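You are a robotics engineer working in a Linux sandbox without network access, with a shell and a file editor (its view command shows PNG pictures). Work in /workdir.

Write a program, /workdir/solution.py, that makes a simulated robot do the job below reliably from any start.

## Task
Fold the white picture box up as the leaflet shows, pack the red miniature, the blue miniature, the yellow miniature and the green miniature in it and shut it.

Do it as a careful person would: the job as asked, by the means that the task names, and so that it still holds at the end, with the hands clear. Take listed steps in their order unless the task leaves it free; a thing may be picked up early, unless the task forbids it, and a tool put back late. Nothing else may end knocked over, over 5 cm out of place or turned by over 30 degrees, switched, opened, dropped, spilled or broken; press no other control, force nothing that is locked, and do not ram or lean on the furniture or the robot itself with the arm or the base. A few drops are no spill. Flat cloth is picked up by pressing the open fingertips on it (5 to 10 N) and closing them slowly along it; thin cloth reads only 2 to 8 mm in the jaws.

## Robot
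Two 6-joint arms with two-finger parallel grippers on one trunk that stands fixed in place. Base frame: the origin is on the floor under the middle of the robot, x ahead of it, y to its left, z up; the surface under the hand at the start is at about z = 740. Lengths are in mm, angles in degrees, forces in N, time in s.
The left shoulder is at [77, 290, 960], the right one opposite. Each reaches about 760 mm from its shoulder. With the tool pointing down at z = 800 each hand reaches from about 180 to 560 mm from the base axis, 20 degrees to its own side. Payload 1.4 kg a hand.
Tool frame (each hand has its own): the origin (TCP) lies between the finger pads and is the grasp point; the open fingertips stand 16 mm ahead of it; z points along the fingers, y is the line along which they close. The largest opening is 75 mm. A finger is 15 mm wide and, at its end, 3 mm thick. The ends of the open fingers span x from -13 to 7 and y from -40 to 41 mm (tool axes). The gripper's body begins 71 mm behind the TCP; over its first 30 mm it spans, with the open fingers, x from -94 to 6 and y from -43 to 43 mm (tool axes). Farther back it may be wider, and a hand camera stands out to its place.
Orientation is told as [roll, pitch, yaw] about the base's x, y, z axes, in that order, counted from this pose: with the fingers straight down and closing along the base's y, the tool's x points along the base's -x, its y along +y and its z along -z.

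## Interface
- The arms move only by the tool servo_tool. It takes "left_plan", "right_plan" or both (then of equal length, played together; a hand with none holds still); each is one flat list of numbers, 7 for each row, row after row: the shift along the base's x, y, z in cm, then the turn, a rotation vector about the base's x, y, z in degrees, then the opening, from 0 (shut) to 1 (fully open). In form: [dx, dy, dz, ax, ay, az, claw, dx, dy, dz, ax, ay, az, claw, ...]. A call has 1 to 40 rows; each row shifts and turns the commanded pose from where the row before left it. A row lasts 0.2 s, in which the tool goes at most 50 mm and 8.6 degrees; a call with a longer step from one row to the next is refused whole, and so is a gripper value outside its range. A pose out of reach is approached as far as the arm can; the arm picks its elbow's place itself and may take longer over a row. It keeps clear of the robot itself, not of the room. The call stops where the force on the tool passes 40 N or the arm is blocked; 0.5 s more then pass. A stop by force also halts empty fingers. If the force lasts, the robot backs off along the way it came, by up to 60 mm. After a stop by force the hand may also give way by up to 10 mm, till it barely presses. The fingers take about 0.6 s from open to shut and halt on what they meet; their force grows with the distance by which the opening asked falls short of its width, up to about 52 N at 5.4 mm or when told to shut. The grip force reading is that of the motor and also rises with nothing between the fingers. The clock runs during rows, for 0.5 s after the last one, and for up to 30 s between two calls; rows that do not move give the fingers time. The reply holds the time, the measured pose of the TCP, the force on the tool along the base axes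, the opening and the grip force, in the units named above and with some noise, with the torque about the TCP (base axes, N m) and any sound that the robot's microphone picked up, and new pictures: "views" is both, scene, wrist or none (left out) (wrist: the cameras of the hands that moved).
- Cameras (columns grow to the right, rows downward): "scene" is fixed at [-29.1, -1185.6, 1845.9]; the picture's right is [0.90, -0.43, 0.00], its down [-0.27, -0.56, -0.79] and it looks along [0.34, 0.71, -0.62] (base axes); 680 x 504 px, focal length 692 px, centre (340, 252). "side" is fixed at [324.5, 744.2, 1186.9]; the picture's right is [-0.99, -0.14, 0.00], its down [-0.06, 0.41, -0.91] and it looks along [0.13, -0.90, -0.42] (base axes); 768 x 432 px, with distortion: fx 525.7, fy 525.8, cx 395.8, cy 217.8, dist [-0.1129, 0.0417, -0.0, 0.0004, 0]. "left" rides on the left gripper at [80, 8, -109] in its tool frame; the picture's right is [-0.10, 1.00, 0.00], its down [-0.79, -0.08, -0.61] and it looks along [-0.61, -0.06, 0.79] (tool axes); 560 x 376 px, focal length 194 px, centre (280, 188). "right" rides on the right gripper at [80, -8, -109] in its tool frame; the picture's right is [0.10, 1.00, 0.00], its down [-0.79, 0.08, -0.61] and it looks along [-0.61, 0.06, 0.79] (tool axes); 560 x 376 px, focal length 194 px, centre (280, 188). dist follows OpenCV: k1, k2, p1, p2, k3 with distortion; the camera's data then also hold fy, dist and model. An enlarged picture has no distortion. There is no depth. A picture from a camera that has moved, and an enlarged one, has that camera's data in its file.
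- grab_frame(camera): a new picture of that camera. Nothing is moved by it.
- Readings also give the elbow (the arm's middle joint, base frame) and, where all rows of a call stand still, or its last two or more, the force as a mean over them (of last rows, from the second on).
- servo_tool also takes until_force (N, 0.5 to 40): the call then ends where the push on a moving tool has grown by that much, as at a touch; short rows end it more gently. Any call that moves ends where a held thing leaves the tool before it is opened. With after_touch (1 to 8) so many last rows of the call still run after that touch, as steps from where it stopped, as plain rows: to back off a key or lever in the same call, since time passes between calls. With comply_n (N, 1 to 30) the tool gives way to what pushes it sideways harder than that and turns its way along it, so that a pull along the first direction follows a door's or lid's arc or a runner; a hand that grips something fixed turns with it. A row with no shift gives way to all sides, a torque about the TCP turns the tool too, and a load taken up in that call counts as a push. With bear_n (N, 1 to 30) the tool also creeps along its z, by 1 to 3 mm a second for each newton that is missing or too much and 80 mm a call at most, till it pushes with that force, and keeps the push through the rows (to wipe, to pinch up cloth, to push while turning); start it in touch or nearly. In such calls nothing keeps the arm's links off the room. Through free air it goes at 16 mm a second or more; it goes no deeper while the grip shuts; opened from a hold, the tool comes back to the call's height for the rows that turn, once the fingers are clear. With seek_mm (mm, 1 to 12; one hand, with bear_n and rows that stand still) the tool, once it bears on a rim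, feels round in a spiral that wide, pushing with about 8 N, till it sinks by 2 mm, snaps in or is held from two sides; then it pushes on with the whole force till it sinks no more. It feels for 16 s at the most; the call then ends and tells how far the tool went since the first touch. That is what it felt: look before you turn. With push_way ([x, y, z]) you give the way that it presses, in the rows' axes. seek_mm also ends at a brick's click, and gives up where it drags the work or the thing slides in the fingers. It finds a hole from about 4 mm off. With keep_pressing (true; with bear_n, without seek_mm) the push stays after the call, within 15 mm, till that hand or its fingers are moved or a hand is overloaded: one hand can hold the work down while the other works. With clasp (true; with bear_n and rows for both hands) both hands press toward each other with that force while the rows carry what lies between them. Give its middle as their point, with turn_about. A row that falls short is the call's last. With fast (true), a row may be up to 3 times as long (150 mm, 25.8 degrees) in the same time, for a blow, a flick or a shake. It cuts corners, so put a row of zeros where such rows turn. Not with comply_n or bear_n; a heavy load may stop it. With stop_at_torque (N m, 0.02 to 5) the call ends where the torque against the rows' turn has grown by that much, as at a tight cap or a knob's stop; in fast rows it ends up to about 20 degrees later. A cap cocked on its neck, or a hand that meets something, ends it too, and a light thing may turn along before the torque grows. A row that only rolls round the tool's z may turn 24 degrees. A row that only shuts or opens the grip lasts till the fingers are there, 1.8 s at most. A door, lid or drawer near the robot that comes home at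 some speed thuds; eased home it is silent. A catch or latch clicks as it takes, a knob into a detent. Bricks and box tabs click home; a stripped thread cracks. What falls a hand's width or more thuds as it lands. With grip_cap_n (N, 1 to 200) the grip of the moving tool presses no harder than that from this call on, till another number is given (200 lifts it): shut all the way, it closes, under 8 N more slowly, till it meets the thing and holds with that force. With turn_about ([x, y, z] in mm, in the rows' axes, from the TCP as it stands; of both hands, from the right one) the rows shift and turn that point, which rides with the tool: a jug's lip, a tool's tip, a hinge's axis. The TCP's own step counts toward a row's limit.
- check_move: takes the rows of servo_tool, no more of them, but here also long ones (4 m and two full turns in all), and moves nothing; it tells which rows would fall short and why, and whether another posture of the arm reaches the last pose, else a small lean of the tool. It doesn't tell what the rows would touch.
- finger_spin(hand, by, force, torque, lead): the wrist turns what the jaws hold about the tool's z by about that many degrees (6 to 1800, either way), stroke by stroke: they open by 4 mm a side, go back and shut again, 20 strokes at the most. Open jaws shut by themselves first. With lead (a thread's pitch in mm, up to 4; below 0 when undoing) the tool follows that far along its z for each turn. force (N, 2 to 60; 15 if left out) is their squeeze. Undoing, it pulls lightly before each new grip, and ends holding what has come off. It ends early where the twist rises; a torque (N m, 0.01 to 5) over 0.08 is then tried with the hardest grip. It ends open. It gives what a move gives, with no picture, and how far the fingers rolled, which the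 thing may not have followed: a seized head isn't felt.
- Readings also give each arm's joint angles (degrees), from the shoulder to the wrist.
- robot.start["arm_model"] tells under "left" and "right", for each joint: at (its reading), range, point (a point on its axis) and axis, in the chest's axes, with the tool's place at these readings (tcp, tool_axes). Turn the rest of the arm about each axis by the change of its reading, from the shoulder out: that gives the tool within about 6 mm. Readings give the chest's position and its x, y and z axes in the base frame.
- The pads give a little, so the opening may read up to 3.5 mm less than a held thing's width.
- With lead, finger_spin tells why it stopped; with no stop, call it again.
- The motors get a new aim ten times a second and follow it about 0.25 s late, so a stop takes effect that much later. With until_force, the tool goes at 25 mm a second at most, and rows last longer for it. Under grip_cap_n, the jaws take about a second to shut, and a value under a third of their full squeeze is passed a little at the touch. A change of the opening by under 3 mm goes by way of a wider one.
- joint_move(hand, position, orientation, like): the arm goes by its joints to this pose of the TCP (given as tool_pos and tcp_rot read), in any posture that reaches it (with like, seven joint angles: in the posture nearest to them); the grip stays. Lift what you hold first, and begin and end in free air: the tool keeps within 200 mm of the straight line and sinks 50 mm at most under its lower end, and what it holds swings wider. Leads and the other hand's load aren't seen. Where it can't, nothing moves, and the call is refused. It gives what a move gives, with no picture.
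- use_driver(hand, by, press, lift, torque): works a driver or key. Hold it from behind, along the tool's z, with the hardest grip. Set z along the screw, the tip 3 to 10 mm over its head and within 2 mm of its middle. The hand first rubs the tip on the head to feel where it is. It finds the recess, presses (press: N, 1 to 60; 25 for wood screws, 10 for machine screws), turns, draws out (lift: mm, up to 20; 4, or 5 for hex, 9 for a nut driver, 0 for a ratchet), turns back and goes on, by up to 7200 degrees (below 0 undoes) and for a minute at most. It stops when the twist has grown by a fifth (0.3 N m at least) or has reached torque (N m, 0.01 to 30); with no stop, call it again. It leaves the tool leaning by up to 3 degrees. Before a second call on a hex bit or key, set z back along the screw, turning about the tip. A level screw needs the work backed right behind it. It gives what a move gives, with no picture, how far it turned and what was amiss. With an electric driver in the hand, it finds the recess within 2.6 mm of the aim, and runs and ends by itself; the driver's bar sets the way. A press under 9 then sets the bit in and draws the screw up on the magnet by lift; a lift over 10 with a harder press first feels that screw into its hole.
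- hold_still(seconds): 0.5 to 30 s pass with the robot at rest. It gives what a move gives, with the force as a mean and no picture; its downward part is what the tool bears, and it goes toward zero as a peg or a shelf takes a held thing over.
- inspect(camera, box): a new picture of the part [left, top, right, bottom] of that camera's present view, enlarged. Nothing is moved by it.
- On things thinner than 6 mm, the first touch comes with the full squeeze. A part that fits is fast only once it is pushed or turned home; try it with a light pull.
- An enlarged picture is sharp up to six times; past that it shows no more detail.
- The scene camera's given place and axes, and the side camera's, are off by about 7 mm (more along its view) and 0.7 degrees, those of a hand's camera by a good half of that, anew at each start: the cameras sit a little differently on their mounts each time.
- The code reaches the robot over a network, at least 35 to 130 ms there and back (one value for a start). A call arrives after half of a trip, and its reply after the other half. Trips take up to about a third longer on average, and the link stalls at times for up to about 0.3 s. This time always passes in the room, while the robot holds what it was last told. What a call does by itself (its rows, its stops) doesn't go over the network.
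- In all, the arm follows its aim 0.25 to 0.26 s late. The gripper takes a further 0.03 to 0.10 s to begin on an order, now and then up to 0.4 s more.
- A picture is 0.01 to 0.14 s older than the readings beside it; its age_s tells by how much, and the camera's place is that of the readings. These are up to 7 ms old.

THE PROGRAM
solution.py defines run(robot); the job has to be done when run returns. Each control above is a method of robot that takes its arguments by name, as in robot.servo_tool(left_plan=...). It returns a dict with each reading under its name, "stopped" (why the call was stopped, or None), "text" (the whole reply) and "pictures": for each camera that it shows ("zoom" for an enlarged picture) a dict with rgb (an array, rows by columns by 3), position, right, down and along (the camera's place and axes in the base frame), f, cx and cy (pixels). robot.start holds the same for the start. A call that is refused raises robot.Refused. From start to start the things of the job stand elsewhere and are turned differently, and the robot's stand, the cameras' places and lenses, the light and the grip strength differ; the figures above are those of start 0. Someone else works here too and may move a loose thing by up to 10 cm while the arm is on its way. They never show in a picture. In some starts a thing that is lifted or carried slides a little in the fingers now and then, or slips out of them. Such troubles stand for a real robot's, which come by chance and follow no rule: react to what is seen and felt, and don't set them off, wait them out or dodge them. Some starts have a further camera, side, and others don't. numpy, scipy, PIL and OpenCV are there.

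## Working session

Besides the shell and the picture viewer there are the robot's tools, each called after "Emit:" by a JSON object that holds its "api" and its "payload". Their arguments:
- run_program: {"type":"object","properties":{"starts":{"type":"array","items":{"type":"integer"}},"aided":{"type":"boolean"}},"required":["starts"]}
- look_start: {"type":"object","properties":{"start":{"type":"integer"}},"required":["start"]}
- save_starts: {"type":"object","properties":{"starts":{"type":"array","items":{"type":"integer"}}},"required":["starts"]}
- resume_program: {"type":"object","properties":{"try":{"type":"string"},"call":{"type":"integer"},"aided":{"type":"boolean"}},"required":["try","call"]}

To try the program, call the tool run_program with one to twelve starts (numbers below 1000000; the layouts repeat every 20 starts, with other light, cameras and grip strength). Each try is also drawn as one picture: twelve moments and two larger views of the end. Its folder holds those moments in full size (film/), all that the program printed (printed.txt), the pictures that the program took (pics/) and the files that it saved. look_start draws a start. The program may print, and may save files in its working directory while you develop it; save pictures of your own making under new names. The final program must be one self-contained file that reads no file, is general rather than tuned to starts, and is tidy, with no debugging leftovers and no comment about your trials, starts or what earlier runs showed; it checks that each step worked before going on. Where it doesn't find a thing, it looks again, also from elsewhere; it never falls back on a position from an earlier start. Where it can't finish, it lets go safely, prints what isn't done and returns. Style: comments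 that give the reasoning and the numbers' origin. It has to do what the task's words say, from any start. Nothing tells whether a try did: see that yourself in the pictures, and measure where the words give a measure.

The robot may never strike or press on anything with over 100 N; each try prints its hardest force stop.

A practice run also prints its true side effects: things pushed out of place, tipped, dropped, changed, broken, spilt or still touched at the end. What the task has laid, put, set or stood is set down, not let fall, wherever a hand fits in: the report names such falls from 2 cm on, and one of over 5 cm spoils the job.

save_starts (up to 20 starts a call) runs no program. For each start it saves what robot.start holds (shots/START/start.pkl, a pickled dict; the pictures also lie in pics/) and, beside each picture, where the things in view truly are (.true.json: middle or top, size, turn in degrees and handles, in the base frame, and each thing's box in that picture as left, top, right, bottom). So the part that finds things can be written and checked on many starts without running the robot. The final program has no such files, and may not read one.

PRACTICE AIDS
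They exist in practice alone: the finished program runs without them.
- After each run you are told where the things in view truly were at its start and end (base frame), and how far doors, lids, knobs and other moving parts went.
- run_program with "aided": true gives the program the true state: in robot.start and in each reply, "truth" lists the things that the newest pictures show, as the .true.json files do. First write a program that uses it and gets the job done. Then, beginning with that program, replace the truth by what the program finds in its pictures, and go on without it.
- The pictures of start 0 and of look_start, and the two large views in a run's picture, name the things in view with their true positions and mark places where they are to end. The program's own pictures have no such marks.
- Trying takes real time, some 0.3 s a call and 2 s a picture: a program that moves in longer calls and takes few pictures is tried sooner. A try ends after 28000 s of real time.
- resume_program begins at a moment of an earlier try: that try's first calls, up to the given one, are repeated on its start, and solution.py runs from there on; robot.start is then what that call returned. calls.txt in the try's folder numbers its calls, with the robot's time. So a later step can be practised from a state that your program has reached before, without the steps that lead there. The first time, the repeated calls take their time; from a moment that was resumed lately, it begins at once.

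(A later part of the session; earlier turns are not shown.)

View /tmp/a.png

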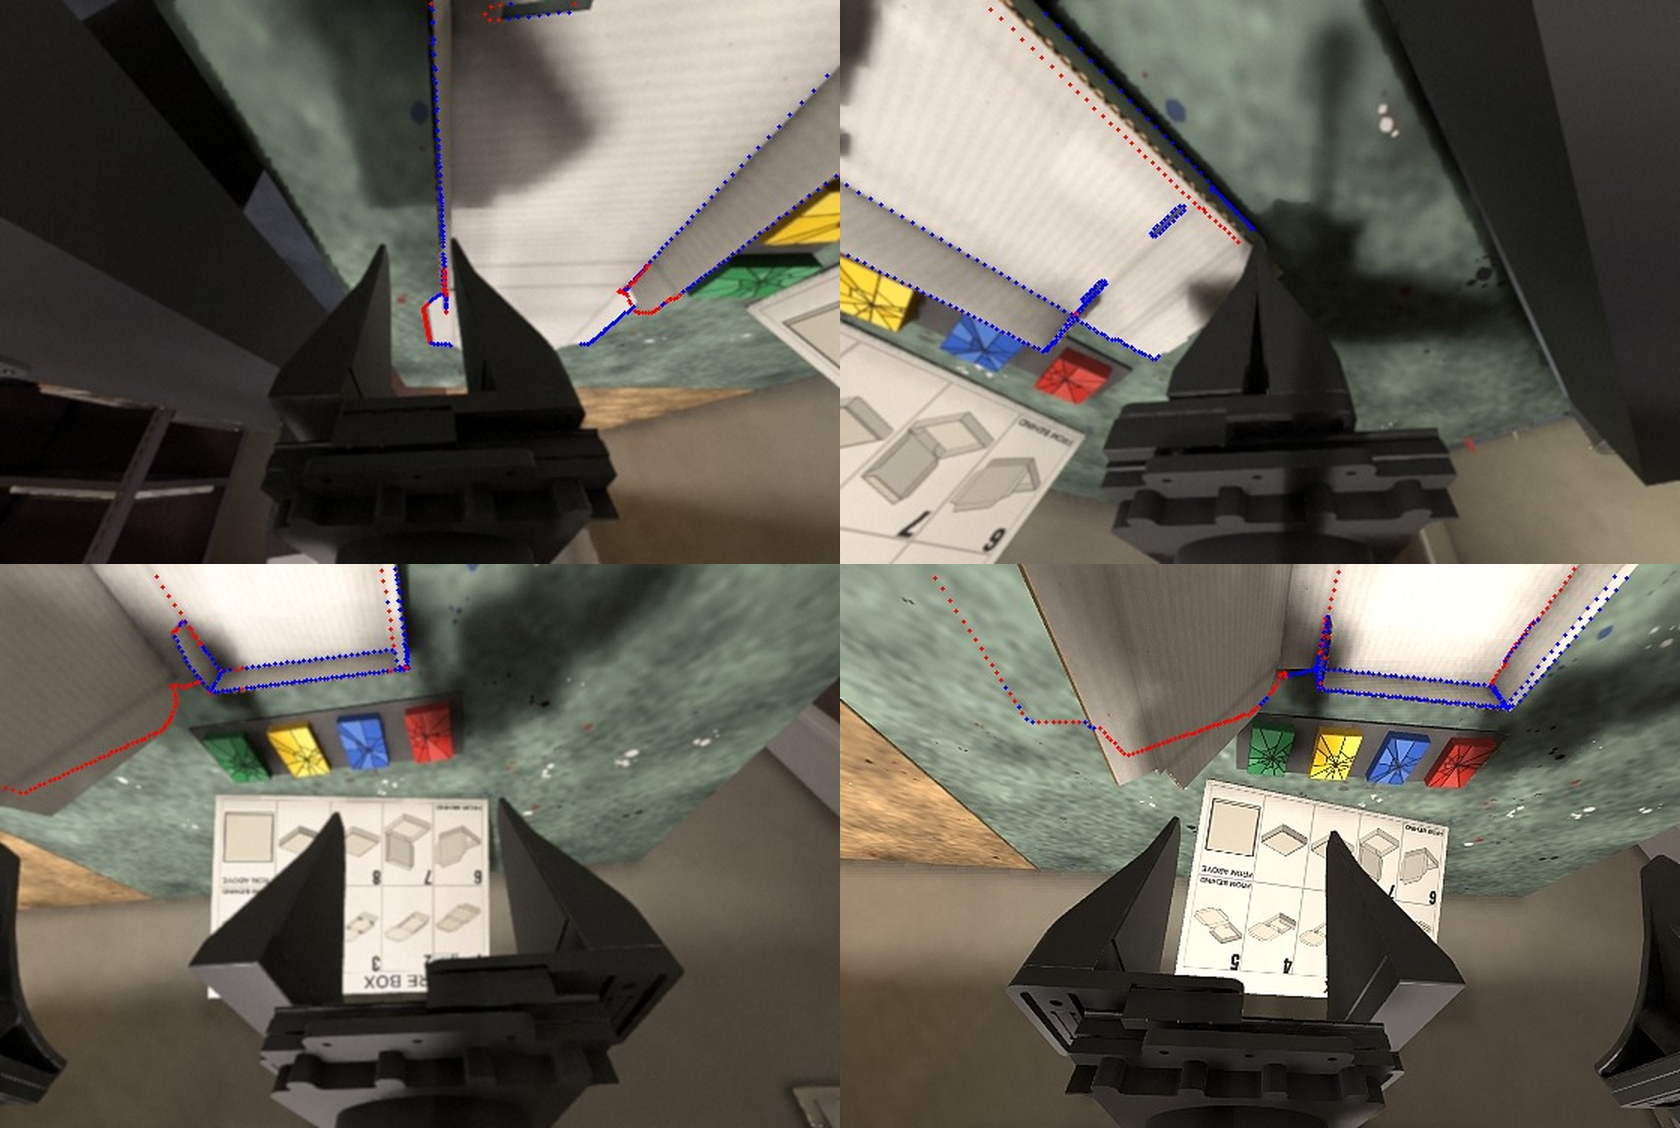

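```bash
cd /workdir; wc -l src/*.py; cat src/job.py
```

```text
   300 src/arm.py
   188 src/box.py
   106 src/dev.py
    60 src/dev_old.py
    56 src/e_ear.py
    55 src/e_fold.py
    95 src/e_ratchet.py
   201 src/eye.py
    86 src/find.py
   893 src/job.py
    69 src/lib0.py
     1 src/x.py
  2110 total


CLEAR = 75.0
HEEL = vec(6, 0, 16)
SLOTS = vec((39, -32), (-39, -32), (39, 32), (-39, 32))
REACH = {'side': 39.0, 'wing': 30.5, 'flap': 32.6, 'inner': 36.4}


class Trouble(Exception):
    pass


def sin(degrees):
    return np.sin(np.radians(degrees))


def cos(degrees):
    return np.cos(np.radians(degrees))


def sprung(angle):
    return max(0.0, 0.6 * (angle - 15))


class Pinch:
    def __init__(self, job, arm, name, along, lean):
        self.job, self.arm, self.name = job, arm, name
        i = BLANK.names.index(name)
        self.axis = BLANK.axis[i]
        self.out = np.cross(UP, self.axis)
        self.reach = REACH[name.rstrip('+-')]
        self.hinge = BLANK.pivot[i] + np.abs(self.axis) * along + UP * CARD / 2
        own = arm.own
        self.upright = turn(-own * lean, 0, 0) @ turn(0, 0, -own * 90) @ DOWN if self.out[0] else turn(0, -lean, 0) @ DOWN
        self.corner = -6 * np.sign(np.round(self.upright[2, 0], 3))
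        self.inward = -np.sign(self.upright[:, 1] @ self.out)

    def R(self, roll):
        return self.job.heading() @ turn(self.axis * roll) @ self.upright

    def anchor(self, opening):
        return vec(self.corner, self.inward * opening / 2, 16)

    def spot(self, inset, height=0.0):
        return self.job.place(*(self.hinge - self.out * inset + UP * height))

    def force(self, down):
        return vec(down / 4 * max(0, 1 - self.roll / 30) * (self.out[0] < 0), 0, -down)

    def aim(self, inset, opening, roll):
        self.inset, self.opening, self.wide, self.roll = inset, opening, opening, roll
        return self

    def straddle(self, angle):
        return self.aim(-1.5, self.reach * cos(angle) + 4.5, -0.5)

    def target(self, height):
        return self.spot(self.inset, height), self.R(self.roll), self.anchor(self.opening)

    def land(self, down, both=False):
        self.arm.settle().to(*self.target(10), step=8).to(*self.target(0), step=3)
        self.foot = self.anchor(0 if both else self.opening)
        self.arm.to(point=self.foot, push=self.force(down))

    def ease(self):
        excess = np.linalg.norm(self.arm.force()) - 31
        if excess > 0:
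            self.arm.to(point=self.foot, push=self.arm.push * (1 - excess / np.linalg.norm(self.arm.push)))

    def bite(self, force, lift=0.0):
        arm = self.arm
        if not arm.wait(1, claw=arm.opening() - 5.5).go():
            return False
        for k in range(9):
            self.job.trace(arm)
            if arm.grip() > force:
                break
            if k > 2 and lift:
                self.opening = arm.opening()
                self.tilt(self.roll + lift, 1)
            if not arm.wait(1, claw=min(arm.claw - 1.05, arm.opening() - 2.2)).go():
                return False
        self.opening = arm.opening()
        return arm.grip() > 5

    def tilt(self, roll, step):
        self.roll = roll
        self.arm.to(R=self.R(roll), point=self.anchor(self.opening), push=self.arm.push, step=step)

    def twist(self, roll, down):
        self.roll = roll
        order = self.arm.claw - (1.05 if self.arm.grip() < 11 else 0)
        self.arm.to(*self.target(0), self.force(down), order, 2)

    def leave(self):
        self.arm.to(point=self.anchor(self.opening), push=-UP * 4, claw=self.wide + 4, step=3)
        self.arm.to(self.spot(5, 6), self.R(3), self.anchor(self.wide + 4), step=7)
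        self.job.rise(self.arm)


class Job:
    def __init__(self, robot):
        self.robot, self.rig = robot, Rig(robot)
        self.left, self.right = self.rig.left, self.rig.right
        self.eye = Tracker(self.rig)
        self.box = self.eye.box
        self.arms = self.left, self.right
        self.tints, self.minis, self.packed, self.board = {}, {}, {}, np.zeros((0, 2))

    def heading(self):
        return turn(0, 0, self.box[3])

    def place(self, *point):
        return self.box[:3] + self.heading() @ vec(*point)

    def angle(self, name):
        return self.eye.angles[BLANK.names.index(name)]

    def on(self, name, point, **angles):
        bent = [angles.get(n, a) for n, a in zip(BLANK.names, self.eye.angles)]
        R, t = BLANK.frames(self.box, bent)
        i = BLANK.names.index(name)
        return t[i] + R[i] @ vec(*point)

    def view(self, camera):
        return View(self.robot.grab_frame(camera=camera)['pictures'][camera], self.tints[camera])

    def doubt_lid(self):
        self.eye.expect(8, back=self.angle('back'), lid=self.angle('lid'))

    def look(self, *arms):
        eye = self.eye
        views = [self.view(arm.name) for arm in arms]
        shots = [eye.take(arm, view) for arm, view in zip(arms, views)]
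        eye.loosen(3, 1.5)
        x, P = eye.x.copy(), eye.P.copy()
        self.looked(shots, None)
        fits = []
        for guess in ('as known', 'lid moved', 'box moved'):
            eye.x[:], eye.P = x, P.copy()
            if guess == 'lid moved':
                self.doubt_lid()
            if guess == 'box moved':
                eye.relocate(*find_box([self.view('scene'), *views], eye.angles, self.box[[0, 1, 3]], (120, 120, 36)))
            score, *rest = eye.fit(shots)
            fits.append((score - 10 * len(fits), *rest))
            _, share, eye.x[:], eye.P = max(fits, key=lambda fit: fit[0])
            if share > FAIR:
                break
        for shot in shots:
            eye.aim(*shot)
        self.looked(shots, fits)
        if share < POOR:
            eye.x[:], eye.P = x, P
            raise Trouble('the box is not to be seen')
        return views

    def sight(self, *arms):
        before = self.box.copy()
        views = self.look(*arms)
        if (np.abs(self.box - before) > (15, 15, 15, 8)).any():
            raise Trouble('the box has moved')
        return views

    def overview(self, aside=0):
        self.gather({arm: (vec(430, aside + arm.own * 130, TABLE + 230), turn(0, -20, 0) @ DOWN, SHUT_TIP, SPAN) for arm in self.arms})
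        return self.look(*self.arms)

    def check(self, name, least):
        for aside in (0, 110):
            if self.eye.doubts()[BLANK.names.index(name)] > 6:
                self.let_go()
                self.overview(aside)
        if self.angle(name) < least:
            raise Trouble('the %s stands at %.0f degrees' % (name, self.angle(name)))

    def let_go(self):
        self.rig.go()
        for arm in self.arms:
            if arm.at()[2] < TABLE + CLEAR - 10 or arm.grip() > 5:
                arm.to(step=3).wait(1, claw=min(SPAN, arm.opening() + 22) if arm.opening() > 1 else 0)
                try:
                    p, R = arm.goal()
                    arm.to(p - R[:, 2] * 25, step=10)
                    self.rise(arm)
                except Unreachable:
                    pass
                arm.go()

    def rise(self, arm, height=CLEAR):
        p, R = arm.goal()
        tip = p + R @ SHUT_TIP
        if tip[2] < TABLE + height - 3:
            arm.to(vec(*tip[:2], TABLE + height), step=20)

    def route(self, arm, place, R, point=SHUT_TIP, claw=None):
        claw = arm.claw if claw is None else claw
        card = np.vstack([dots @ R.T + t for dots, R, t in zip(BLANK.dots, *self.eye.frames())])
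        route = Route(arm, self.right if arm is self.left else self.left, np.c_[card, np.zeros(len(card))], max(claw, arm.claw))
        path = route.find(arm.posture(place, R, point))
        self.routed(route, path)
        for q in path:
            arm.swing(q, arm.claw if len(path) > 1 and q is path[0] else claw)
        return arm

    def travel(self, arm, *target, **options):
        return self.route(arm, *target, **options).go()

    def gather(self, targets):
        for arm in sorted(targets, key=lambda arm: arm.own * (arm.at() - targets[arm][0])[1]):
            self.travel(arm, *targets[arm])

    def park(self, arm):
        self.travel(arm, vec(330, arm.own * 360, TABLE + 235), DOWN, claw=SPAN)

    def locate(self):
        views = {name: View(self.robot.start['pictures'][name]) for name in ('scene', 'left', 'right')}
        for arm in self.arms:
            self.eye.take(arm, views[arm.name])
        for name, view in views.items():
            view.tint = self.tints[name] = table_tint(view)
        self.box[2] = TABLE
        self.eye.relocate(*find_box(views.values(), self.eye.angles, vec(370, 50, 0), (150, 240, 48)))

    def calibrate(self):
        pictures = {self.left: [], self.right: []}
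        views = ((40, 150, 150, -20, 0, -20), (90, 130, 110, -10, -20, -75), (60, 130, 100, -35, 0, 30))
        for ahead, aside, height, roll, pitch, yaw in views:
            for arm, own in ((self.left, 1), (self.right, -1)):
                place = vec(max(self.box[0] + ahead, 340), np.clip(self.box[1] - 60, -60, 60) + own * aside, TABLE + height)
                arm.swing(arm.posture(place, turn(roll * own, pitch, 0) @ turn(0, 0, yaw * own) @ DOWN), SPAN)
            self.rig.go()
            for arm, view in zip(pictures, self.look(*self.arms)):
                pictures[arm].append(view)
        for arm in pictures:
            self.eye.see_fingers(arm, pictures[arm])

    def stance(self, arm, lean, yaw):
        return self.heading() @ turn(-arm.own * lean, 0, 0) @ turn(0, 0, -arm.own * yaw) @ DOWN

    def press(self, spots, force, lean=15, opening=SPAN, square=True):
        undo = np.eye(3) if square else self.heading().T
        self.gather({arm: (self.place(*spot, 16), undo @ self.stance(arm, lean, 90), HEEL, opening)
                     for arm, spot in spots.items()})
        self.sight(*spots)
        for arm, spot in spots.items():
            arm.settle().to(self.place(*spot, CARD), point=HEEL, step=3).to(point=HEEL, push=-UP * force)
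        self.rig.go()

    def lift(self, arm):
        arm.to(step=3)
        self.rise(arm)

    def drag(self, goal):
        spots = {}
        for arm, y in ((self.left, 86), (self.right, -142)):
            spots[arm] = (-82 if self.place(-82, y, 0)[0] > 240 else 82, y)
        self.press(spots, 13, lean=18, opening=0, square=False)
        start = {arm: self.place(*spot, CARD) for arm, spot in spots.items()}
        ways = {arm: (goal[:3] + (*spot, CARD) - start[arm]) * 1.1 for arm, spot in spots.items()}
        extra = {arm: ways[arm] / max(4, np.linalg.norm(ways[arm])) * 6.5 for arm in spots}
        legs = int(max(np.linalg.norm(way) for way in ways.values()) / 60) + 1
        for share in [*(np.arange(1, legs + 1) / legs), 1, 1]:
            for arm in spots:
                arm.to(start[arm] + ways[arm] * share, point=HEEL, push=extra[arm] - UP * 13, step=10)
            self.rig.go()
            for arm in spots:
                extra[arm] = np.clip(extra[arm] + arm.lack(HEEL) * (1, 1, 0), -12, 12)
        for arm in spots:
            arm.to(point=HEEL, push=-UP * 13)
            self.lift(arm)
            arm.wait(1, claw=SPAN)
        self.rig.go()
        self.box[:] = goal
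        self.eye.loosen(8, 3)
        self.look(*self.arms)

    def handle(self, height, tipped=0, unfolded=0):
        angle = self.angle('side+') - unfolded
        tip = turn(0, -tipped, 0)
        point = vec(-91.5, 0, CARD / 2) + tip @ vec(183 + height * cos(angle), 65 + height * 0.6, height * sin(angle))
        return self.place(*point), self.heading() @ tip @ turn(0, 90 - angle, 0) @ turn(-33, 0, 0) @ turn(0, 0, -90) @ DOWN

    def take_handle(self):
        self.travel(self.left, *self.handle(55), claw=36)
        self.sight(self.left)
        self.left.settle().to(*self.handle(14), step=8).wait(1, claw=0).go()
        if self.left.opening() < 1:
            raise Trouble('the far side is not in the fingers')

    def leave_handle(self):
        self.left.to(*self.handle(14), step=8).wait(1, claw=30)
        self.rise(self.left)
        self.left.wait(1, claw=SPAN).go()
        self.eye.loosen(5, 2)

    def carry(self, goal):
        self.park(self.right)
        self.take_handle()
        self.left.to(*self.handle(14, 3), step=8)
        self.box[:] = goal
        self.left.to(*self.handle(14, 3), step=12)
        self.leave_handle()
        self.look(self.left)

    def prise(self):
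        self.travel(self.left, *self.handle(55), claw=36)
        self.press({self.right: (-103, -62)}, 20, lean=23, opening=0)
        self.take_handle()
        way = [(tipped, tipped * 0.3) for tipped in range(5, 61, 5)]
        for tipped, unfolded in way:
            self.left.to(*self.handle(14, tipped, unfolded), push=turn(0, -tipped, 0) @ UP * min(2, tipped / 10))
            if tipped in (20, 45): self.rig.go(); self.note('side- side+')
        self.rig.go()
        self.rig.reply = self.robot.hold_still(seconds=10)
        self.note('side- side+'); self.shot('side')
        for tipped, unfolded in way[-2:3:-1]:
            self.left.to(*self.handle(14, tipped, unfolded))
        self.lift(self.right.wait(len(self.left.rows)))
        self.rig.go()
        self.left.to(*self.handle(14, 10), step=8)
        self.leave_handle()
        self.eye.expect(12, **{'side-': 33})

    def room(self, y):
        R, t = BLANK.frames(vec(0, y, 0, 0), self.eye.angles)
        rim = BLANK.rim(R, t, vec(0, 0, 1000))[0]
        level = np.abs(rim[:, 1:2] - self.board[:, 1]) < 10
        return (self.board[:, 0] - rim[:, :1])[level].min(initial=1000)

    def slide(self, x, y, margin):
        goal = vec(min(x, self.room(y) - margin - 3), y, self.box[2], 0)
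        for _ in range(6):
            if (np.abs(goal - self.box) < (9, 25, 9, 4)).all():
                return
            self.carry(goal) if self.angle('side+') > 65 else self.drag(goal)
        raise Trouble('the blank does not slide into place')

    def lever(self, *hands):
        angle = self.angle(hands[0].name)
        catcher = hands[-1] if angle < 7 else None
        for hand in hands:
            hand.aim(13, hand.reach + 17, -3) if hand is catcher else hand.straddle(angle)
        self.gather({hand.arm: (*hand.target(hand.reach * sin(angle) + 22), hand.opening) for hand in hands})
        self.sight(*[hand.arm for hand in hands])
        for hand in hands:
            hand.land(23, both=hand is catcher)
        good = self.rig.go()
        for hand in hands:
            self.trace(hand.arm, 1)
            hand.ease()
        good = good and self.rig.go()
        if good and catcher:
            good = catcher.bite(8.5)
            catcher.tilt(3, 1.1)
            self.rig.go()
        for hand in hands:
            if good and hand is catcher:
                hand.arm.wait(1, claw=hand.opening + 7).go()
                hand.straddle(7)
                hand.arm.to(step=3).to(*hand.target(14), claw=hand.opening, step=8, gradually=True).go()
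                hand.land(23)
                self.rig.go()
                hand.ease()
< truncated lines 379-537 >
...step=3).wait(4).go()
        self.note('front top inner ear+ ear- side+ side-')
        arm.to(step=3).wait(3, claw=70)
        self.rise(arm)
        self.rig.go()
        self.eye.expect(2, top=80, inner=100, **{'side+': 89, 'side-': 89, 'ear+': 90, 'ear-': 90})
        self.eye.expect(7, front=90)
        self.eye.loosen(5, 2)
        self.look(arm, holder)
        self.check('front', 80)

    def seat(self):
        arm = self.left
        R = self.stance(arm, 0, 90)
        self.travel(arm, self.place(0, 91, 58), R, claw=0)
        self.sight(arm)
        arm.settle().to(self.place(0, 91, 44), step=4).to(push=-UP * 28).wait(10).go()
        self.note('front top inner side+')
        self.lift(arm)
        self.rig.go()
        self.eye.expect(1, front=90, top=90, inner=90)

    def front_grip(self, height=16, tipped=0):
        tip = turn(-tipped, 0, 0)
        return self.place(*(vec(0, 98, 0) + tip @ vec(0, -5, height))), self.heading() @ tip @ DOWN

    def holds_front(self):
        return self.left.claw == 6 and 6.5 < self.left.opening() < 13

    def take_front(self):
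        self.park(self.right)
        self.travel(self.left, *self.front_grip(60), claw=36)
        self.sight(self.left)
        self.left.settle().to(*self.front_grip(), step=8).wait(1, claw=6).to(push=-UP * 14).go()
        if not self.holds_front():
            raise Trouble('the front wall is not in the fingers')

    def stands(self, x, y, yaw):
        return (np.abs(self.box[[0, 1, 3]] - (x, y, yaw)) < (12, 20, 7)).all()

    def hold_at(self, x, y, yaw, lifted=8):
        if not self.holds_front():
            self.take_front()
        if self.stands(x, y, yaw):
            return
        self.left.to(*self.front_grip(16 + lifted, -1), step=8)
        self.box[[0, 1, 3]] = x, y, yaw
        self.left.to(*self.front_grip(16 + lifted, -1), step=8).to(*self.front_grip(), step=4).to(push=-UP * 14).go()
        self.eye.loosen(6, 3)
        self.look(self.left, self.right)
        if not self.holds_front():
            raise Trouble('the front wall has slipped from the fingers')

    def opened(self):
        return self.angle('back') + self.angle('lid')

    def raise_lid(self):
        arm, start = self.right, self.opened()
        def pose(bent):
            back = min(bent, 90)
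            return (self.on('lid', (0, np.interp(bent, (30, 70), (-332, -295)), -2), back=back, lid=bent - back),
                    self.heading() @ turn(np.interp(bent, (55, 120), (55, 35)), 0, 0) @ DOWN)
        if start > 47:
            return
        self.hold_at(360, 20, 0)
        under = max(1.5, start - 8)
        back = self.heading() @ vec(0, -45, 0)
        self.travel(arm, pose(under)[0] + back + UP * 20, pose(under)[1], claw=0)
        self.sight(arm, self.left)
        place = pose(under)[0]
        arm.settle().to(place + back, step=8)
        if start < 10:
            self.left.to(*self.front_grip(16, 9), step=3).go()
        arm.to(place, step=8).go()
        self.left.to(*self.front_grip(), step=3).to(push=-UP * 14).go()
        for bent in np.arange(125, under + 5, -5)[::-1]:
            arm.to(*pose(bent), step=20)
        self.rig.go()
        self.rig.reply = self.robot.hold_still(seconds=10)
        self.note('back lid flap top', arm)
        for bent in range(115, 40, -10):
            arm.to(*pose(bent), step=20)
        self.rig.go()
        self.eye.expect(8, back=45, lid=15)
        self.look_at_lid()
        if self.opened() < 47:
            raise Trouble('the lid does not stay up')

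    def edge_grip(self, name, point, out, lean, **angles):
        bent = [angles.get(n, a) for n, a in zip(BLANK.names, self.eye.angles)]
        R, t = BLANK.frames(self.box, bent)
        i = BLANK.names.index(name)
        z, x = vec(-out * sin(lean), cos(lean), 0), vec(-out * cos(lean), -sin(lean), 0)
        return t[i] + R[i] @ vec(*point, CARD / 2), R[i] @ np.c_[x, np.cross(z, x), z]

    def stand_back(self):
        self.travel(self.right, vec(380, -380, TABLE + 190), turn(25, -15, 0) @ DOWN)

    def grip_edge(self, pose, hover):
        self.travel(self.right, *pose(hover), claw=50)
        self.sight(self.right)
        self.right.settle().to(*pose(0), step=10).wait(1, claw=0).go()
        if self.right.opening() < 1:
            self.doubt_lid()
            raise Trouble('the edge of the lid is not in the fingers')

    def fold_wing(self, name):
        arm, side = self.right, 1 if name.endswith('+') else -1
        def pose(angle, off=0):
            return self.edge_grip(name, (side * (110 + off * sin(10)), -285 - off * cos(10)), side, 10, **{name: angle})
        start = self.angle(name)
        if start > 81:
            return
        self.raise_lid()
        self.hold_at(345, 65, -20)
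        self.grip_edge(lambda off: pose(start, off), 50)
        for angle in np.arange(start + 10, 150, 7):
            arm.to(*pose(angle))
        arm.to(*pose(152)).go()
        self.rig.reply = self.robot.hold_still(seconds=15)
        self.note('back lid flap ' + name, arm)
        for angle in range(145, 84, -10):
            arm.to(*pose(angle))
        arm.wait(1, claw=22).to(*pose(85, 55), step=15).go()
        self.eye.expect(8, **{name: 85})
        self.look_at_lid()
        self.check(name, 81)

    def look_at_lid(self):
        self.doubt_lid()
        self.stand_back()
        self.look(self.right, self.left)

    def fold_near_wing(self):
        self.fold_wing('wing-')

    def fold_far_wing(self):
        self.fold_wing('wing+')

    def fold_flap(self):
        arm, start = self.right, self.angle('flap')
        def pose(angle, lowered=0, off=0):
            return self.edge_grip('flap', (-off * sin(35), -329 - off * cos(35)), 1, -35, flap=angle,
                                  back=self.angle('back') - lowered)
        if start > 52:
            return
        self.hold_at(335, 20, 20)
        self.grip_edge(lambda off: pose(start, 0, off), 55)
        low = max(0, self.opened() - 36)
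        for angle in np.arange(112, start + 4, -8)[::-1]:
            arm.to(*pose(angle, min(low, (angle - start) / 2)))
        self.rig.go()
        self.rig.reply = self.robot.hold_still(seconds=10)
        self.note('back lid flap', arm)
        for angle in range(104, 63, -8):
            arm.to(*pose(angle, low * np.interp(angle, (64, 104), (0.5, 1))))
        arm.wait(1, claw=30).to(*pose(64, low / 2, 60), step=15).go()
        self.eye.expect(8, flap=65, back=self.angle('back') - low / 2)
        self.look_at_lid()
        self.check('flap', 52)

    def put_box(self, x, y):
        if not self.stands(x, y, 0):
            self.hold_at(x, y, 0, 2 if self.packed else 8)
        if self.holds_front():
            self.left.to(step=3).wait(1, claw=36)
            self.rise(self.left)
            self.rig.go()

    def note_mini(self, colour, pose):
        self.minis[colour] = pose
        local = self.heading().T @ (pose[:3] - self.box[:3])
        self.packed.pop(colour, None)
        if np.abs(local[:2]).max() < 80:
            self.packed[colour] = vec(*local[:2], (pose[3] - self.box[3] + 90) % 180 - 90)

    def survey(self):
        missing = set(CHROMA)
        for aside in (0, 110, -110):
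            views = self.overview(aside)
            for colour in list(missing):
                found = [(np.linalg.norm(pose[:3] - view.eye), pose) for view in views
                         for pose in [self.find_mini(view, colour)] if pose is not None]
                if found:
                    self.note_mini(colour, min(found, key=lambda entry: entry[0])[1])
                    missing.remove(colour)
            if not missing:
                return
        raise Trouble('the %s miniature is not to be seen' % missing.pop())

    def find_board(self):
        self.survey()
        poses = np.array(list(self.minis.values()))
        heading = turn(0, 0, np.median(poses[:, 3]))[:2, :2]
        self.board = np.array([pose[:2] + heading @ (-42.5, y) for pose in poses for y in range(-45, 46, 5)])
        self.row = np.median(poses, 0)

    def find_mini(self, view, colour, floor=BOARD_TOP):
        return find_mini(view, colour, self.eye.frames(), floor)

    def mini_grip(self, pose, tilt, height=0):
        heading = turn(0, 0, pose[3])
        return pose[:3] + heading @ vec(-5 - 0.3 * height, 0, 2 + 6 * sin(tilt) + height), heading @ turn(0, -tilt, 0) @ DOWN

    def reach_for(self, pose, slot):
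        poses = pose, vec(*self.place(*slot, CARD), self.box[3])
        for spare in (15, 4):
            for tilt in range(6, 40, 3):
                for arm in sorted(self.arms, key=lambda arm: -arm.own * pose[1]):
                    try:
                        if min(arm.chain.room(arm.posture(*self.mini_grip(end + (ahead, 0, 0, 0), tilt, height)))
                               for end in poses for height in (0, 70) for ahead in (0, spare)) > 3:
                            return arm, tilt
                    except Unreachable:
                        pass
        raise Trouble('a miniature is out of reach')

    def pick(self, colour, slot):
        for _ in range(3):
            known = self.minis[colour]
            arm, tilt = self.reach_for(known, slot)
            self.park(self.right if arm is self.left else self.left)
            self.chose(arm, tilt, known)
            self.travel(arm, *self.mini_grip(known, tilt, 50), claw=SPAN)
            pose = self.find_mini(self.look(arm)[0], colour)
            if pose is None:
                break
            self.minis[colour] = pose
            if np.abs(pose - known).max() < 12:
                arm.settle().to(*self.mini_grip(pose, tilt, 18), step=10).go()
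                arm.settle().to(*self.mini_grip(pose, tilt), step=5).wait(1, claw=44).go()
                p, R = arm.pose()
                arm.to(*self.mini_grip(pose, tilt, 58), step=10).go()
                return arm, tilt, R.T @ (pose[:3] - p) * (1, 0, 1)
        raise Trouble('the %s miniature has moved' % colour)

    def free_slot(self):
        def space(slot):
            return min((np.max(np.abs(slot - other[:2]) / (70, 64)) for other in self.packed.values()), default=2)
        return max(SLOTS, key=lambda slot: min(space(slot), 0.95))

    def stow(self, colour):
        slot = self.free_slot()
        arm, tilt, foot = self.pick(colour, slot)
        def over(height):
            return self.place(*slot, CARD + height), self.heading() @ turn(0, -tilt, 0) @ DOWN, foot
        def held():
            if not 45 < arm.opening() < 56:
                raise Trouble('the %s miniature is not in the fingers' % colour)
        for _ in range(3):
            held()
            before = self.box.copy()
            self.travel(arm, *over(60))
            view, = self.look(arm)
            if np.abs(self.box - before).max() < 12:
                break
        held()
        p, R = arm.pose()
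        seen = self.find_mini(view, colour, arm.at(foot)[2])
        if seen is not None:
            self.in_hand(R.T @ (seen[:3] - p) - foot)
            foot = R.T @ (seen[:3] - p) * (1, 0, 1)
        arm.settle().to(*over(20), step=8).go()
        arm.settle().to(*over(0), step=3).to(point=foot, push=-UP * 3).go()
        self.note('', arm)
        arm.wait(2, claw=58).to(*over(70), step=10).go()
        self.packed[colour] = vec(*slot, 0)
        self.stowed(colour)

    def pack(self):
        x = max(360, self.row[0] - 172)
        self.put_box(x, np.clip(self.row[1] - 15, max(-80, x - 450), 120))
        self.survey()
        for colour in CHROMA:
            if colour not in self.packed:
                self.stow(colour)
        self.survey()
        if len(self.packed) < len(CHROMA):
            raise Trouble('a miniature lies outside the box')

    def shut(self):
        arm, horn = self.right, self.left
        def pose(bent):
            back = min(bent, 90)
            return (self.on('lid', (0, np.interp(bent, (55, 110), (-305, -235)), -2), back=back, lid=bent - back),
                    self.heading() @ turn(np.interp(bent, (55, 165), (55, 28)), 0, 0) @ DOWN)
        corner = vec(0, -17, 7)
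        def guide(tilt, height=0, drawn=0):
            R = self.heading() @ turn(-tilt, 0, 0) @ DOWN
            return self.place(0, 88.2, 42 + height) - R[:, 2] * drawn, R, corner
        def press(bent, force):
            arm.to(*pose(bent), push=self.heading() @ vec(0, sin(bent), cos(bent)) * force, step=5)
        self.put_box(np.clip(self.box[0], 350, 375), np.clip(self.box[1], 0, 40))
        start = self.opened()
        self.travel(horn, *guide(52, 20), claw=34)
        self.travel(arm, self.on('lid', (0, np.interp(start, (55, 110), (-305, -235)), -30)), pose(start)[1], claw=0)
        self.sight(horn, arm)
        horn.settle().to(*guide(52), step=3).to(point=corner, push=-UP * 3).go()
        for bent in np.arange(start - 10, 135, 6):
            arm.to(*pose(bent), step=15)
        for bent in (140, 148, 155, 160, 164):
            press(bent, 2.5)
        self.rig.go()
        self.note('back lid flap wing+ wing-', arm)
        for tilt, force in ((44, 3), (36, 2), (28, 1), (15, 0)):
            horn.to(*guide(tilt), -UP * force, step=3)
        self.rig.go()
        self.note('back lid flap')
        for bent, force in ((167, 5), (170, 7), (172, 9), (174, 10)):
            press(bent, force)
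        self.rig.go()
        self.note('back lid flap', arm)
        horn.to(*guide(22), step=3).to(*guide(24, 0, 30), step=4).to(*guide(35, 20, 70), step=15).go()
        press(180, 15)
        arm.wait(10).go()
        self.note('back lid flap wing+ wing-', arm)
        height = arm.at()[2] - TABLE
        arm.to(step=3)
        self.rise(arm, 150)
        self.rig.go()
        self.eye.expect(4.5, back=87, lid=93)
        self.eye.expect(2, flap=85)
        self.overview()
        if height > 45 or self.opened() < 165:
            self.eye.expect(8, flap=60)
            raise Trouble('the lid does not stay shut')

    def attempt(self, step):
        for tries in range(6):
            try:
                if tries:
                    self.let_go()
                    self.overview()
                step()
                return self.rig.go() or True
            except (Trouble, Unreachable) as trouble:
                self.troubled(trouble)
        return False

    def troubled(self, trouble):
        print(trouble)

    def chose(self, *a):
        pass

    def in_hand(self, off):
        pass

    def looked(self, shots, quality):
        pass

    def stowed(self, colour):
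        pass

    def routed(self, route, path):
        pass

    def note(self, name, arm=None):
        pass

    def shot(self, *a):
        pass

    def probe(self, hand):
        pass

    def trace(self, arm, force=0):
        pass


STEPS = ['locate', 'calibrate', 'find_board', 'fold_far_side', 'fold_near_side', 'fold_ears', 'roll_front', 'seat', 'raise_lid', 'fold_near_wing', 'fold_far_wing', 'fold_flap', 'pack', 'shut']
```

```bash
cd /workdir; sed -n 360,545p src/job.py
```

```text
                hand.straddle(7)
                hand.arm.to(step=3).to(*hand.target(14), claw=hand.opening, step=8, gradually=True).go()
                hand.land(23)
                self.rig.go()
                hand.ease()
                self.rig.go()
            good = good and hand.bite(12.5, 0.4)
        for roll in (5, 10, 16, 24, 32, 41, 50) if good else ():
            for hand in hands:
                hand.twist(roll, np.interp(roll + angle, (20, 50), (23, 10)))
            self.rig.go()
            if max(hand.arm.grip() for hand in hands) < 1:
                break
            if roll in (10, 50):
                self.probe(hands[0])
        else:
            self.rig.reply = self.robot.hold_still(seconds=5)
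        for hand in hands:
            hand.leave()
        self.rig.go()
        self.eye.expect(12, **{hands[0].name: sprung(max(angle, 7) + hands[0].roll)})

    def overfold(self, hand):
        start, arm = self.angle(hand.name), hand.arm
        hand.aim(12, 12 + hand.reach * cos(start) + 8, 0)
        self.travel(arm, *hand.target(hand.reach * sin(start) + 15), hand.opening)
        self.sight(arm)
        hand.land(12)
        arm.wait(1, claw=hand.opening - 8).go()
        for hand.roll, share in ((8, 0.7), (15, 0.5), (22, 0.35), (29, 0.2), (35, 0), (44, 0), (51, 0)):
            hand.opening = max(CARD, hand.wide * share)
            hand.inset = min(hand.inset, max(CARD, hand.opening / 3))
            arm.to(*hand.target(0), hand.force(10), hand.wide * share, 3, True).go()
        self.rig.reply = self.robot.hold_still(seconds=15)
        self.note(hand.name)
        arm.to(hand.spot(CARD), hand.R(20), hand.anchor(CARD), -UP * 4, step=4).go()
        arm.to(hand.spot(10, 2), hand.R(5), hand.anchor(30), claw=30, step=5)
        self.rise(arm)
        self.rig.go()
        self.eye.expect(8, **{hand.name: 80})

    def crease(self, name, middle, apart, leans, y):
        for _ in range(10):
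            angle = self.angle(name)
            if angle > 74:
                return
            self.slide(338, y, 12) if name.endswith('+') else self.slide(362, y, 2)
            if angle < 16 and name == 'side-':
                self.prise()
            elif angle < 16:
                self.lever(Pinch(self, self.left, name, middle + apart, leans[0]),
                           Pinch(self, self.right, name, middle - apart, leans[1]))
            else:
                self.park(self.right)
                (self.lever if angle < 33 else self.overfold)(Pinch(self, self.left, name, middle + 30, 20))
            self.look(self.left)
        raise Trouble('the %s does not stay up' % name)

    def fold_far_side(self):
        self.crease('side+', 0, 72, (20, 22), 0)

    def fold_near_side(self):
        self.crease('side-', 0, 72, (20, 22), 0)

    def sweep(self, arm, name, final):
        i = BLANK.names.index(name)
        side, end = np.sign(BLANK.outline[i][0, 0]), np.sign(BLANK.pivot[i, 1])
        R = self.stance(arm, 0, -55)
        if side > 0:
            R = turn(0, -10, 0) @ R
        def spot(angle, height=0):
            return self.on(name, (side * np.interp(angle, (-10, 25), (117, 108)), end * 126, -6), **{name: angle}) + UP * height
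        start = self.angle(name) - 30
        self.travel(arm, spot(start, 45), R, claw=0)
        self.sight(arm)
        arm.settle().to(spot(start), step=8)
        for angle in np.arange(start + 12, final, 12):
            arm.to(spot(angle), step=8)
        arm.to(spot(final)).go()
        for _ in range(3):
            self.note(name, arm)
            arm.to(push=np.clip(arm.push + 0.8 * arm.lack(SHUT_TIP), -4, 4)).wait(2).go()
        self.rig.reply = self.robot.hold_still(seconds=10)
        self.note(name, arm)
        arm.to(spot(120), step=8).to(spot(95), step=8).to(spot(70), step=8).to(spot(70, 50), step=15).go()
        self.eye.expect(10, **{name: 0.6 * final})
        self.look(arm)

    def tuck(self, arm, name):
        final = 153
        for _ in range(4):
            if self.angle(name) > 86:
                return
            self.sweep(arm, name, final)
            final = min(175, final + (92 - self.angle(name)) / 0.6)
        self.check(name, 80)

    def fold_ears(self):
        self.slide(362, 0, 2)
        for arm, holder, y, pair in ((self.left, self.right, -150, 'ear'), (self.right, self.left, 140, 'heel')):
            if min(self.angle(pair + '+'), self.angle(pair + '-')) > 86:
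                continue
            self.park(arm)
            self.press({holder: (0, y)}, 20)
            for name in (pair + '+', pair + '-'):
                self.tuck(arm, name)
            self.lift(holder)
            self.rise(arm)
            self.rig.go()

    def wall_grip(self, arm, name, y, height, lean, angle=None):
        side, angle = 1 if name.endswith('+') else -1, angle or self.angle(name)
        return (self.on(name, (side * (91.5 + height), y - arm.own * (14 - height) * sin(lean), CARD / 2), **{name: angle}),
                self.heading() @ turn(0, side * (90 - angle), 0) @ self.heading().T @ self.stance(arm, lean, 90))

    def roll_front(self):
        arm, holder = self.left, self.right
        def pose(front, top, inner, tilt, opening=0):
            return (self.on('inner', (-15, np.interp(front, (20, 70), (168, 161)), -1), front=front, top=top, inner=inner),
                    self.heading() @ turn(-tilt, 0, 0) @ DOWN, vec(0, -opening / 2, 16))
        def grip(height, angle=None):
            return self.wall_grip(holder, 'side-', -50, height, 25, angle)
        back = self.heading() @ vec(0, 35, 0)
        place, R, point = pose(4, 0, 0, 55)
        self.gather({arm: (place + back + UP * 25, R, point, 0), holder: (*grip(55), SHUT_TIP, 36)})
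        self.sight(arm, holder)
        place = pose(4, 0, 0, 55)[0]
        holder.settle().to(*grip(14), step=8).wait(1, claw=0)
        arm.settle().to(place + back, step=8).go()
        holder.to(grip(14)[0] + UP * 25, turn(0, 4, 0) @ grip(14)[1], step=8).go()
        arm.to(place, step=8).go()
        holder.to(*grip(14), step=8).to(push=vec(2, 2, -22)).go()
        self.eye.expect(3, front=6)
        self.look(holder)
        root = vec(0, 0, 30)
        held, origin = holder.at(root), self.box[:3].copy()
        way = [(front, 0, 0, 55) for front in (15, 30, 45, 60, 75, 90)]
        way += [(90, top, 0, 55 - top) for top in (15, 30, 45, 60)]
        way += [(90, 68, 0, -10, opening) for opening in (0, 16, 32)]
        extra = np.zeros(3)
        for stage in way:
            place, R, point = pose(*stage)
            bent = sum(stage[:3])
            push = self.heading() @ vec(0, -sin(bent), cos(bent)) * np.interp(bent, (90, 120, 160), (2, 6, 8))
            arm.to(place, R, point, push + extra, -2 * point[1], 6, True).go()
            if bent == 75:
                holder.to(R=grip(14, 95)[1], point=root, push=holder.push, step=4).go()
            extra = np.clip(extra + 0.7 * arm.lack(point), -8, 8)
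            self.box[:2] = (origin + holder.at(root) - held)[:2]
            if bent in (90, 150, 158): self.note('front top inner ear+ ear- side+ side-')
        place, R, point = pose(90, 90, 20, -2, 30)
        arm.to(place, R, point, -UP * 15, 30, 4, True).wait(15).go()
        self.note('front top inner ear+ ear- side+ side-')
        holder.to(step=4).wait(1, claw=24)
        arm.wait(15).go()
        self.rise(holder)
        self.rig.go()
        self.note('front top inner ear+ ear- side+ side-')
        for opening, height, down in ((27, 24, 12), (24, 22, 11), (21, 20, 10), (18, 18, 9), (15, 17, 8), (12, 16, 8), (9, 16, 8)):
            arm.to(self.place(-15, 98, height), self.heading() @ DOWN, vec(0, opening / 2, 16), -UP * down, opening, 3, True).wait(1).go()
        self.note('front top inner ear+ ear- side+ side-')
        arm.wait(4, claw=6).go()
        for rock in (6, 12, -6, -12, 0):
            arm.to(self.place(-15, 93.5, 14), self.heading() @ turn(rock, 0, 0) @ DOWN, push=-UP * 12, step=3).wait(4).go()
        self.note('front top inner ear+ ear- side+ side-')
        arm.to(step=3).wait(3, claw=70)
        self.rise(arm)
        self.rig.go()
        self.eye.expect(2, top=80, inner=100, **{'side+': 89, 'side-': 89, 'ear+': 90, 'ear-': 90})
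        self.eye.expect(7, front=90)
        self.eye.loosen(5, 2)
        self.look(arm, holder)
        self.check('front', 80)

    def seat(self):
        arm = self.left
        R = self.stance(arm, 0, 90)
        self.travel(arm, self.place(0, 91, 58), R, claw=0)
        self.sight(arm)
        arm.settle().to(self.place(0, 91, 44), step=4).to(push=-UP * 28).wait(10).go()
        self.note('front top inner side+')
        self.lift(arm)
        self.rig.go()
        self.eye.expect(1, front=90, top=90, inner=90)

    def front_grip(self, height=16, tipped=0):
```

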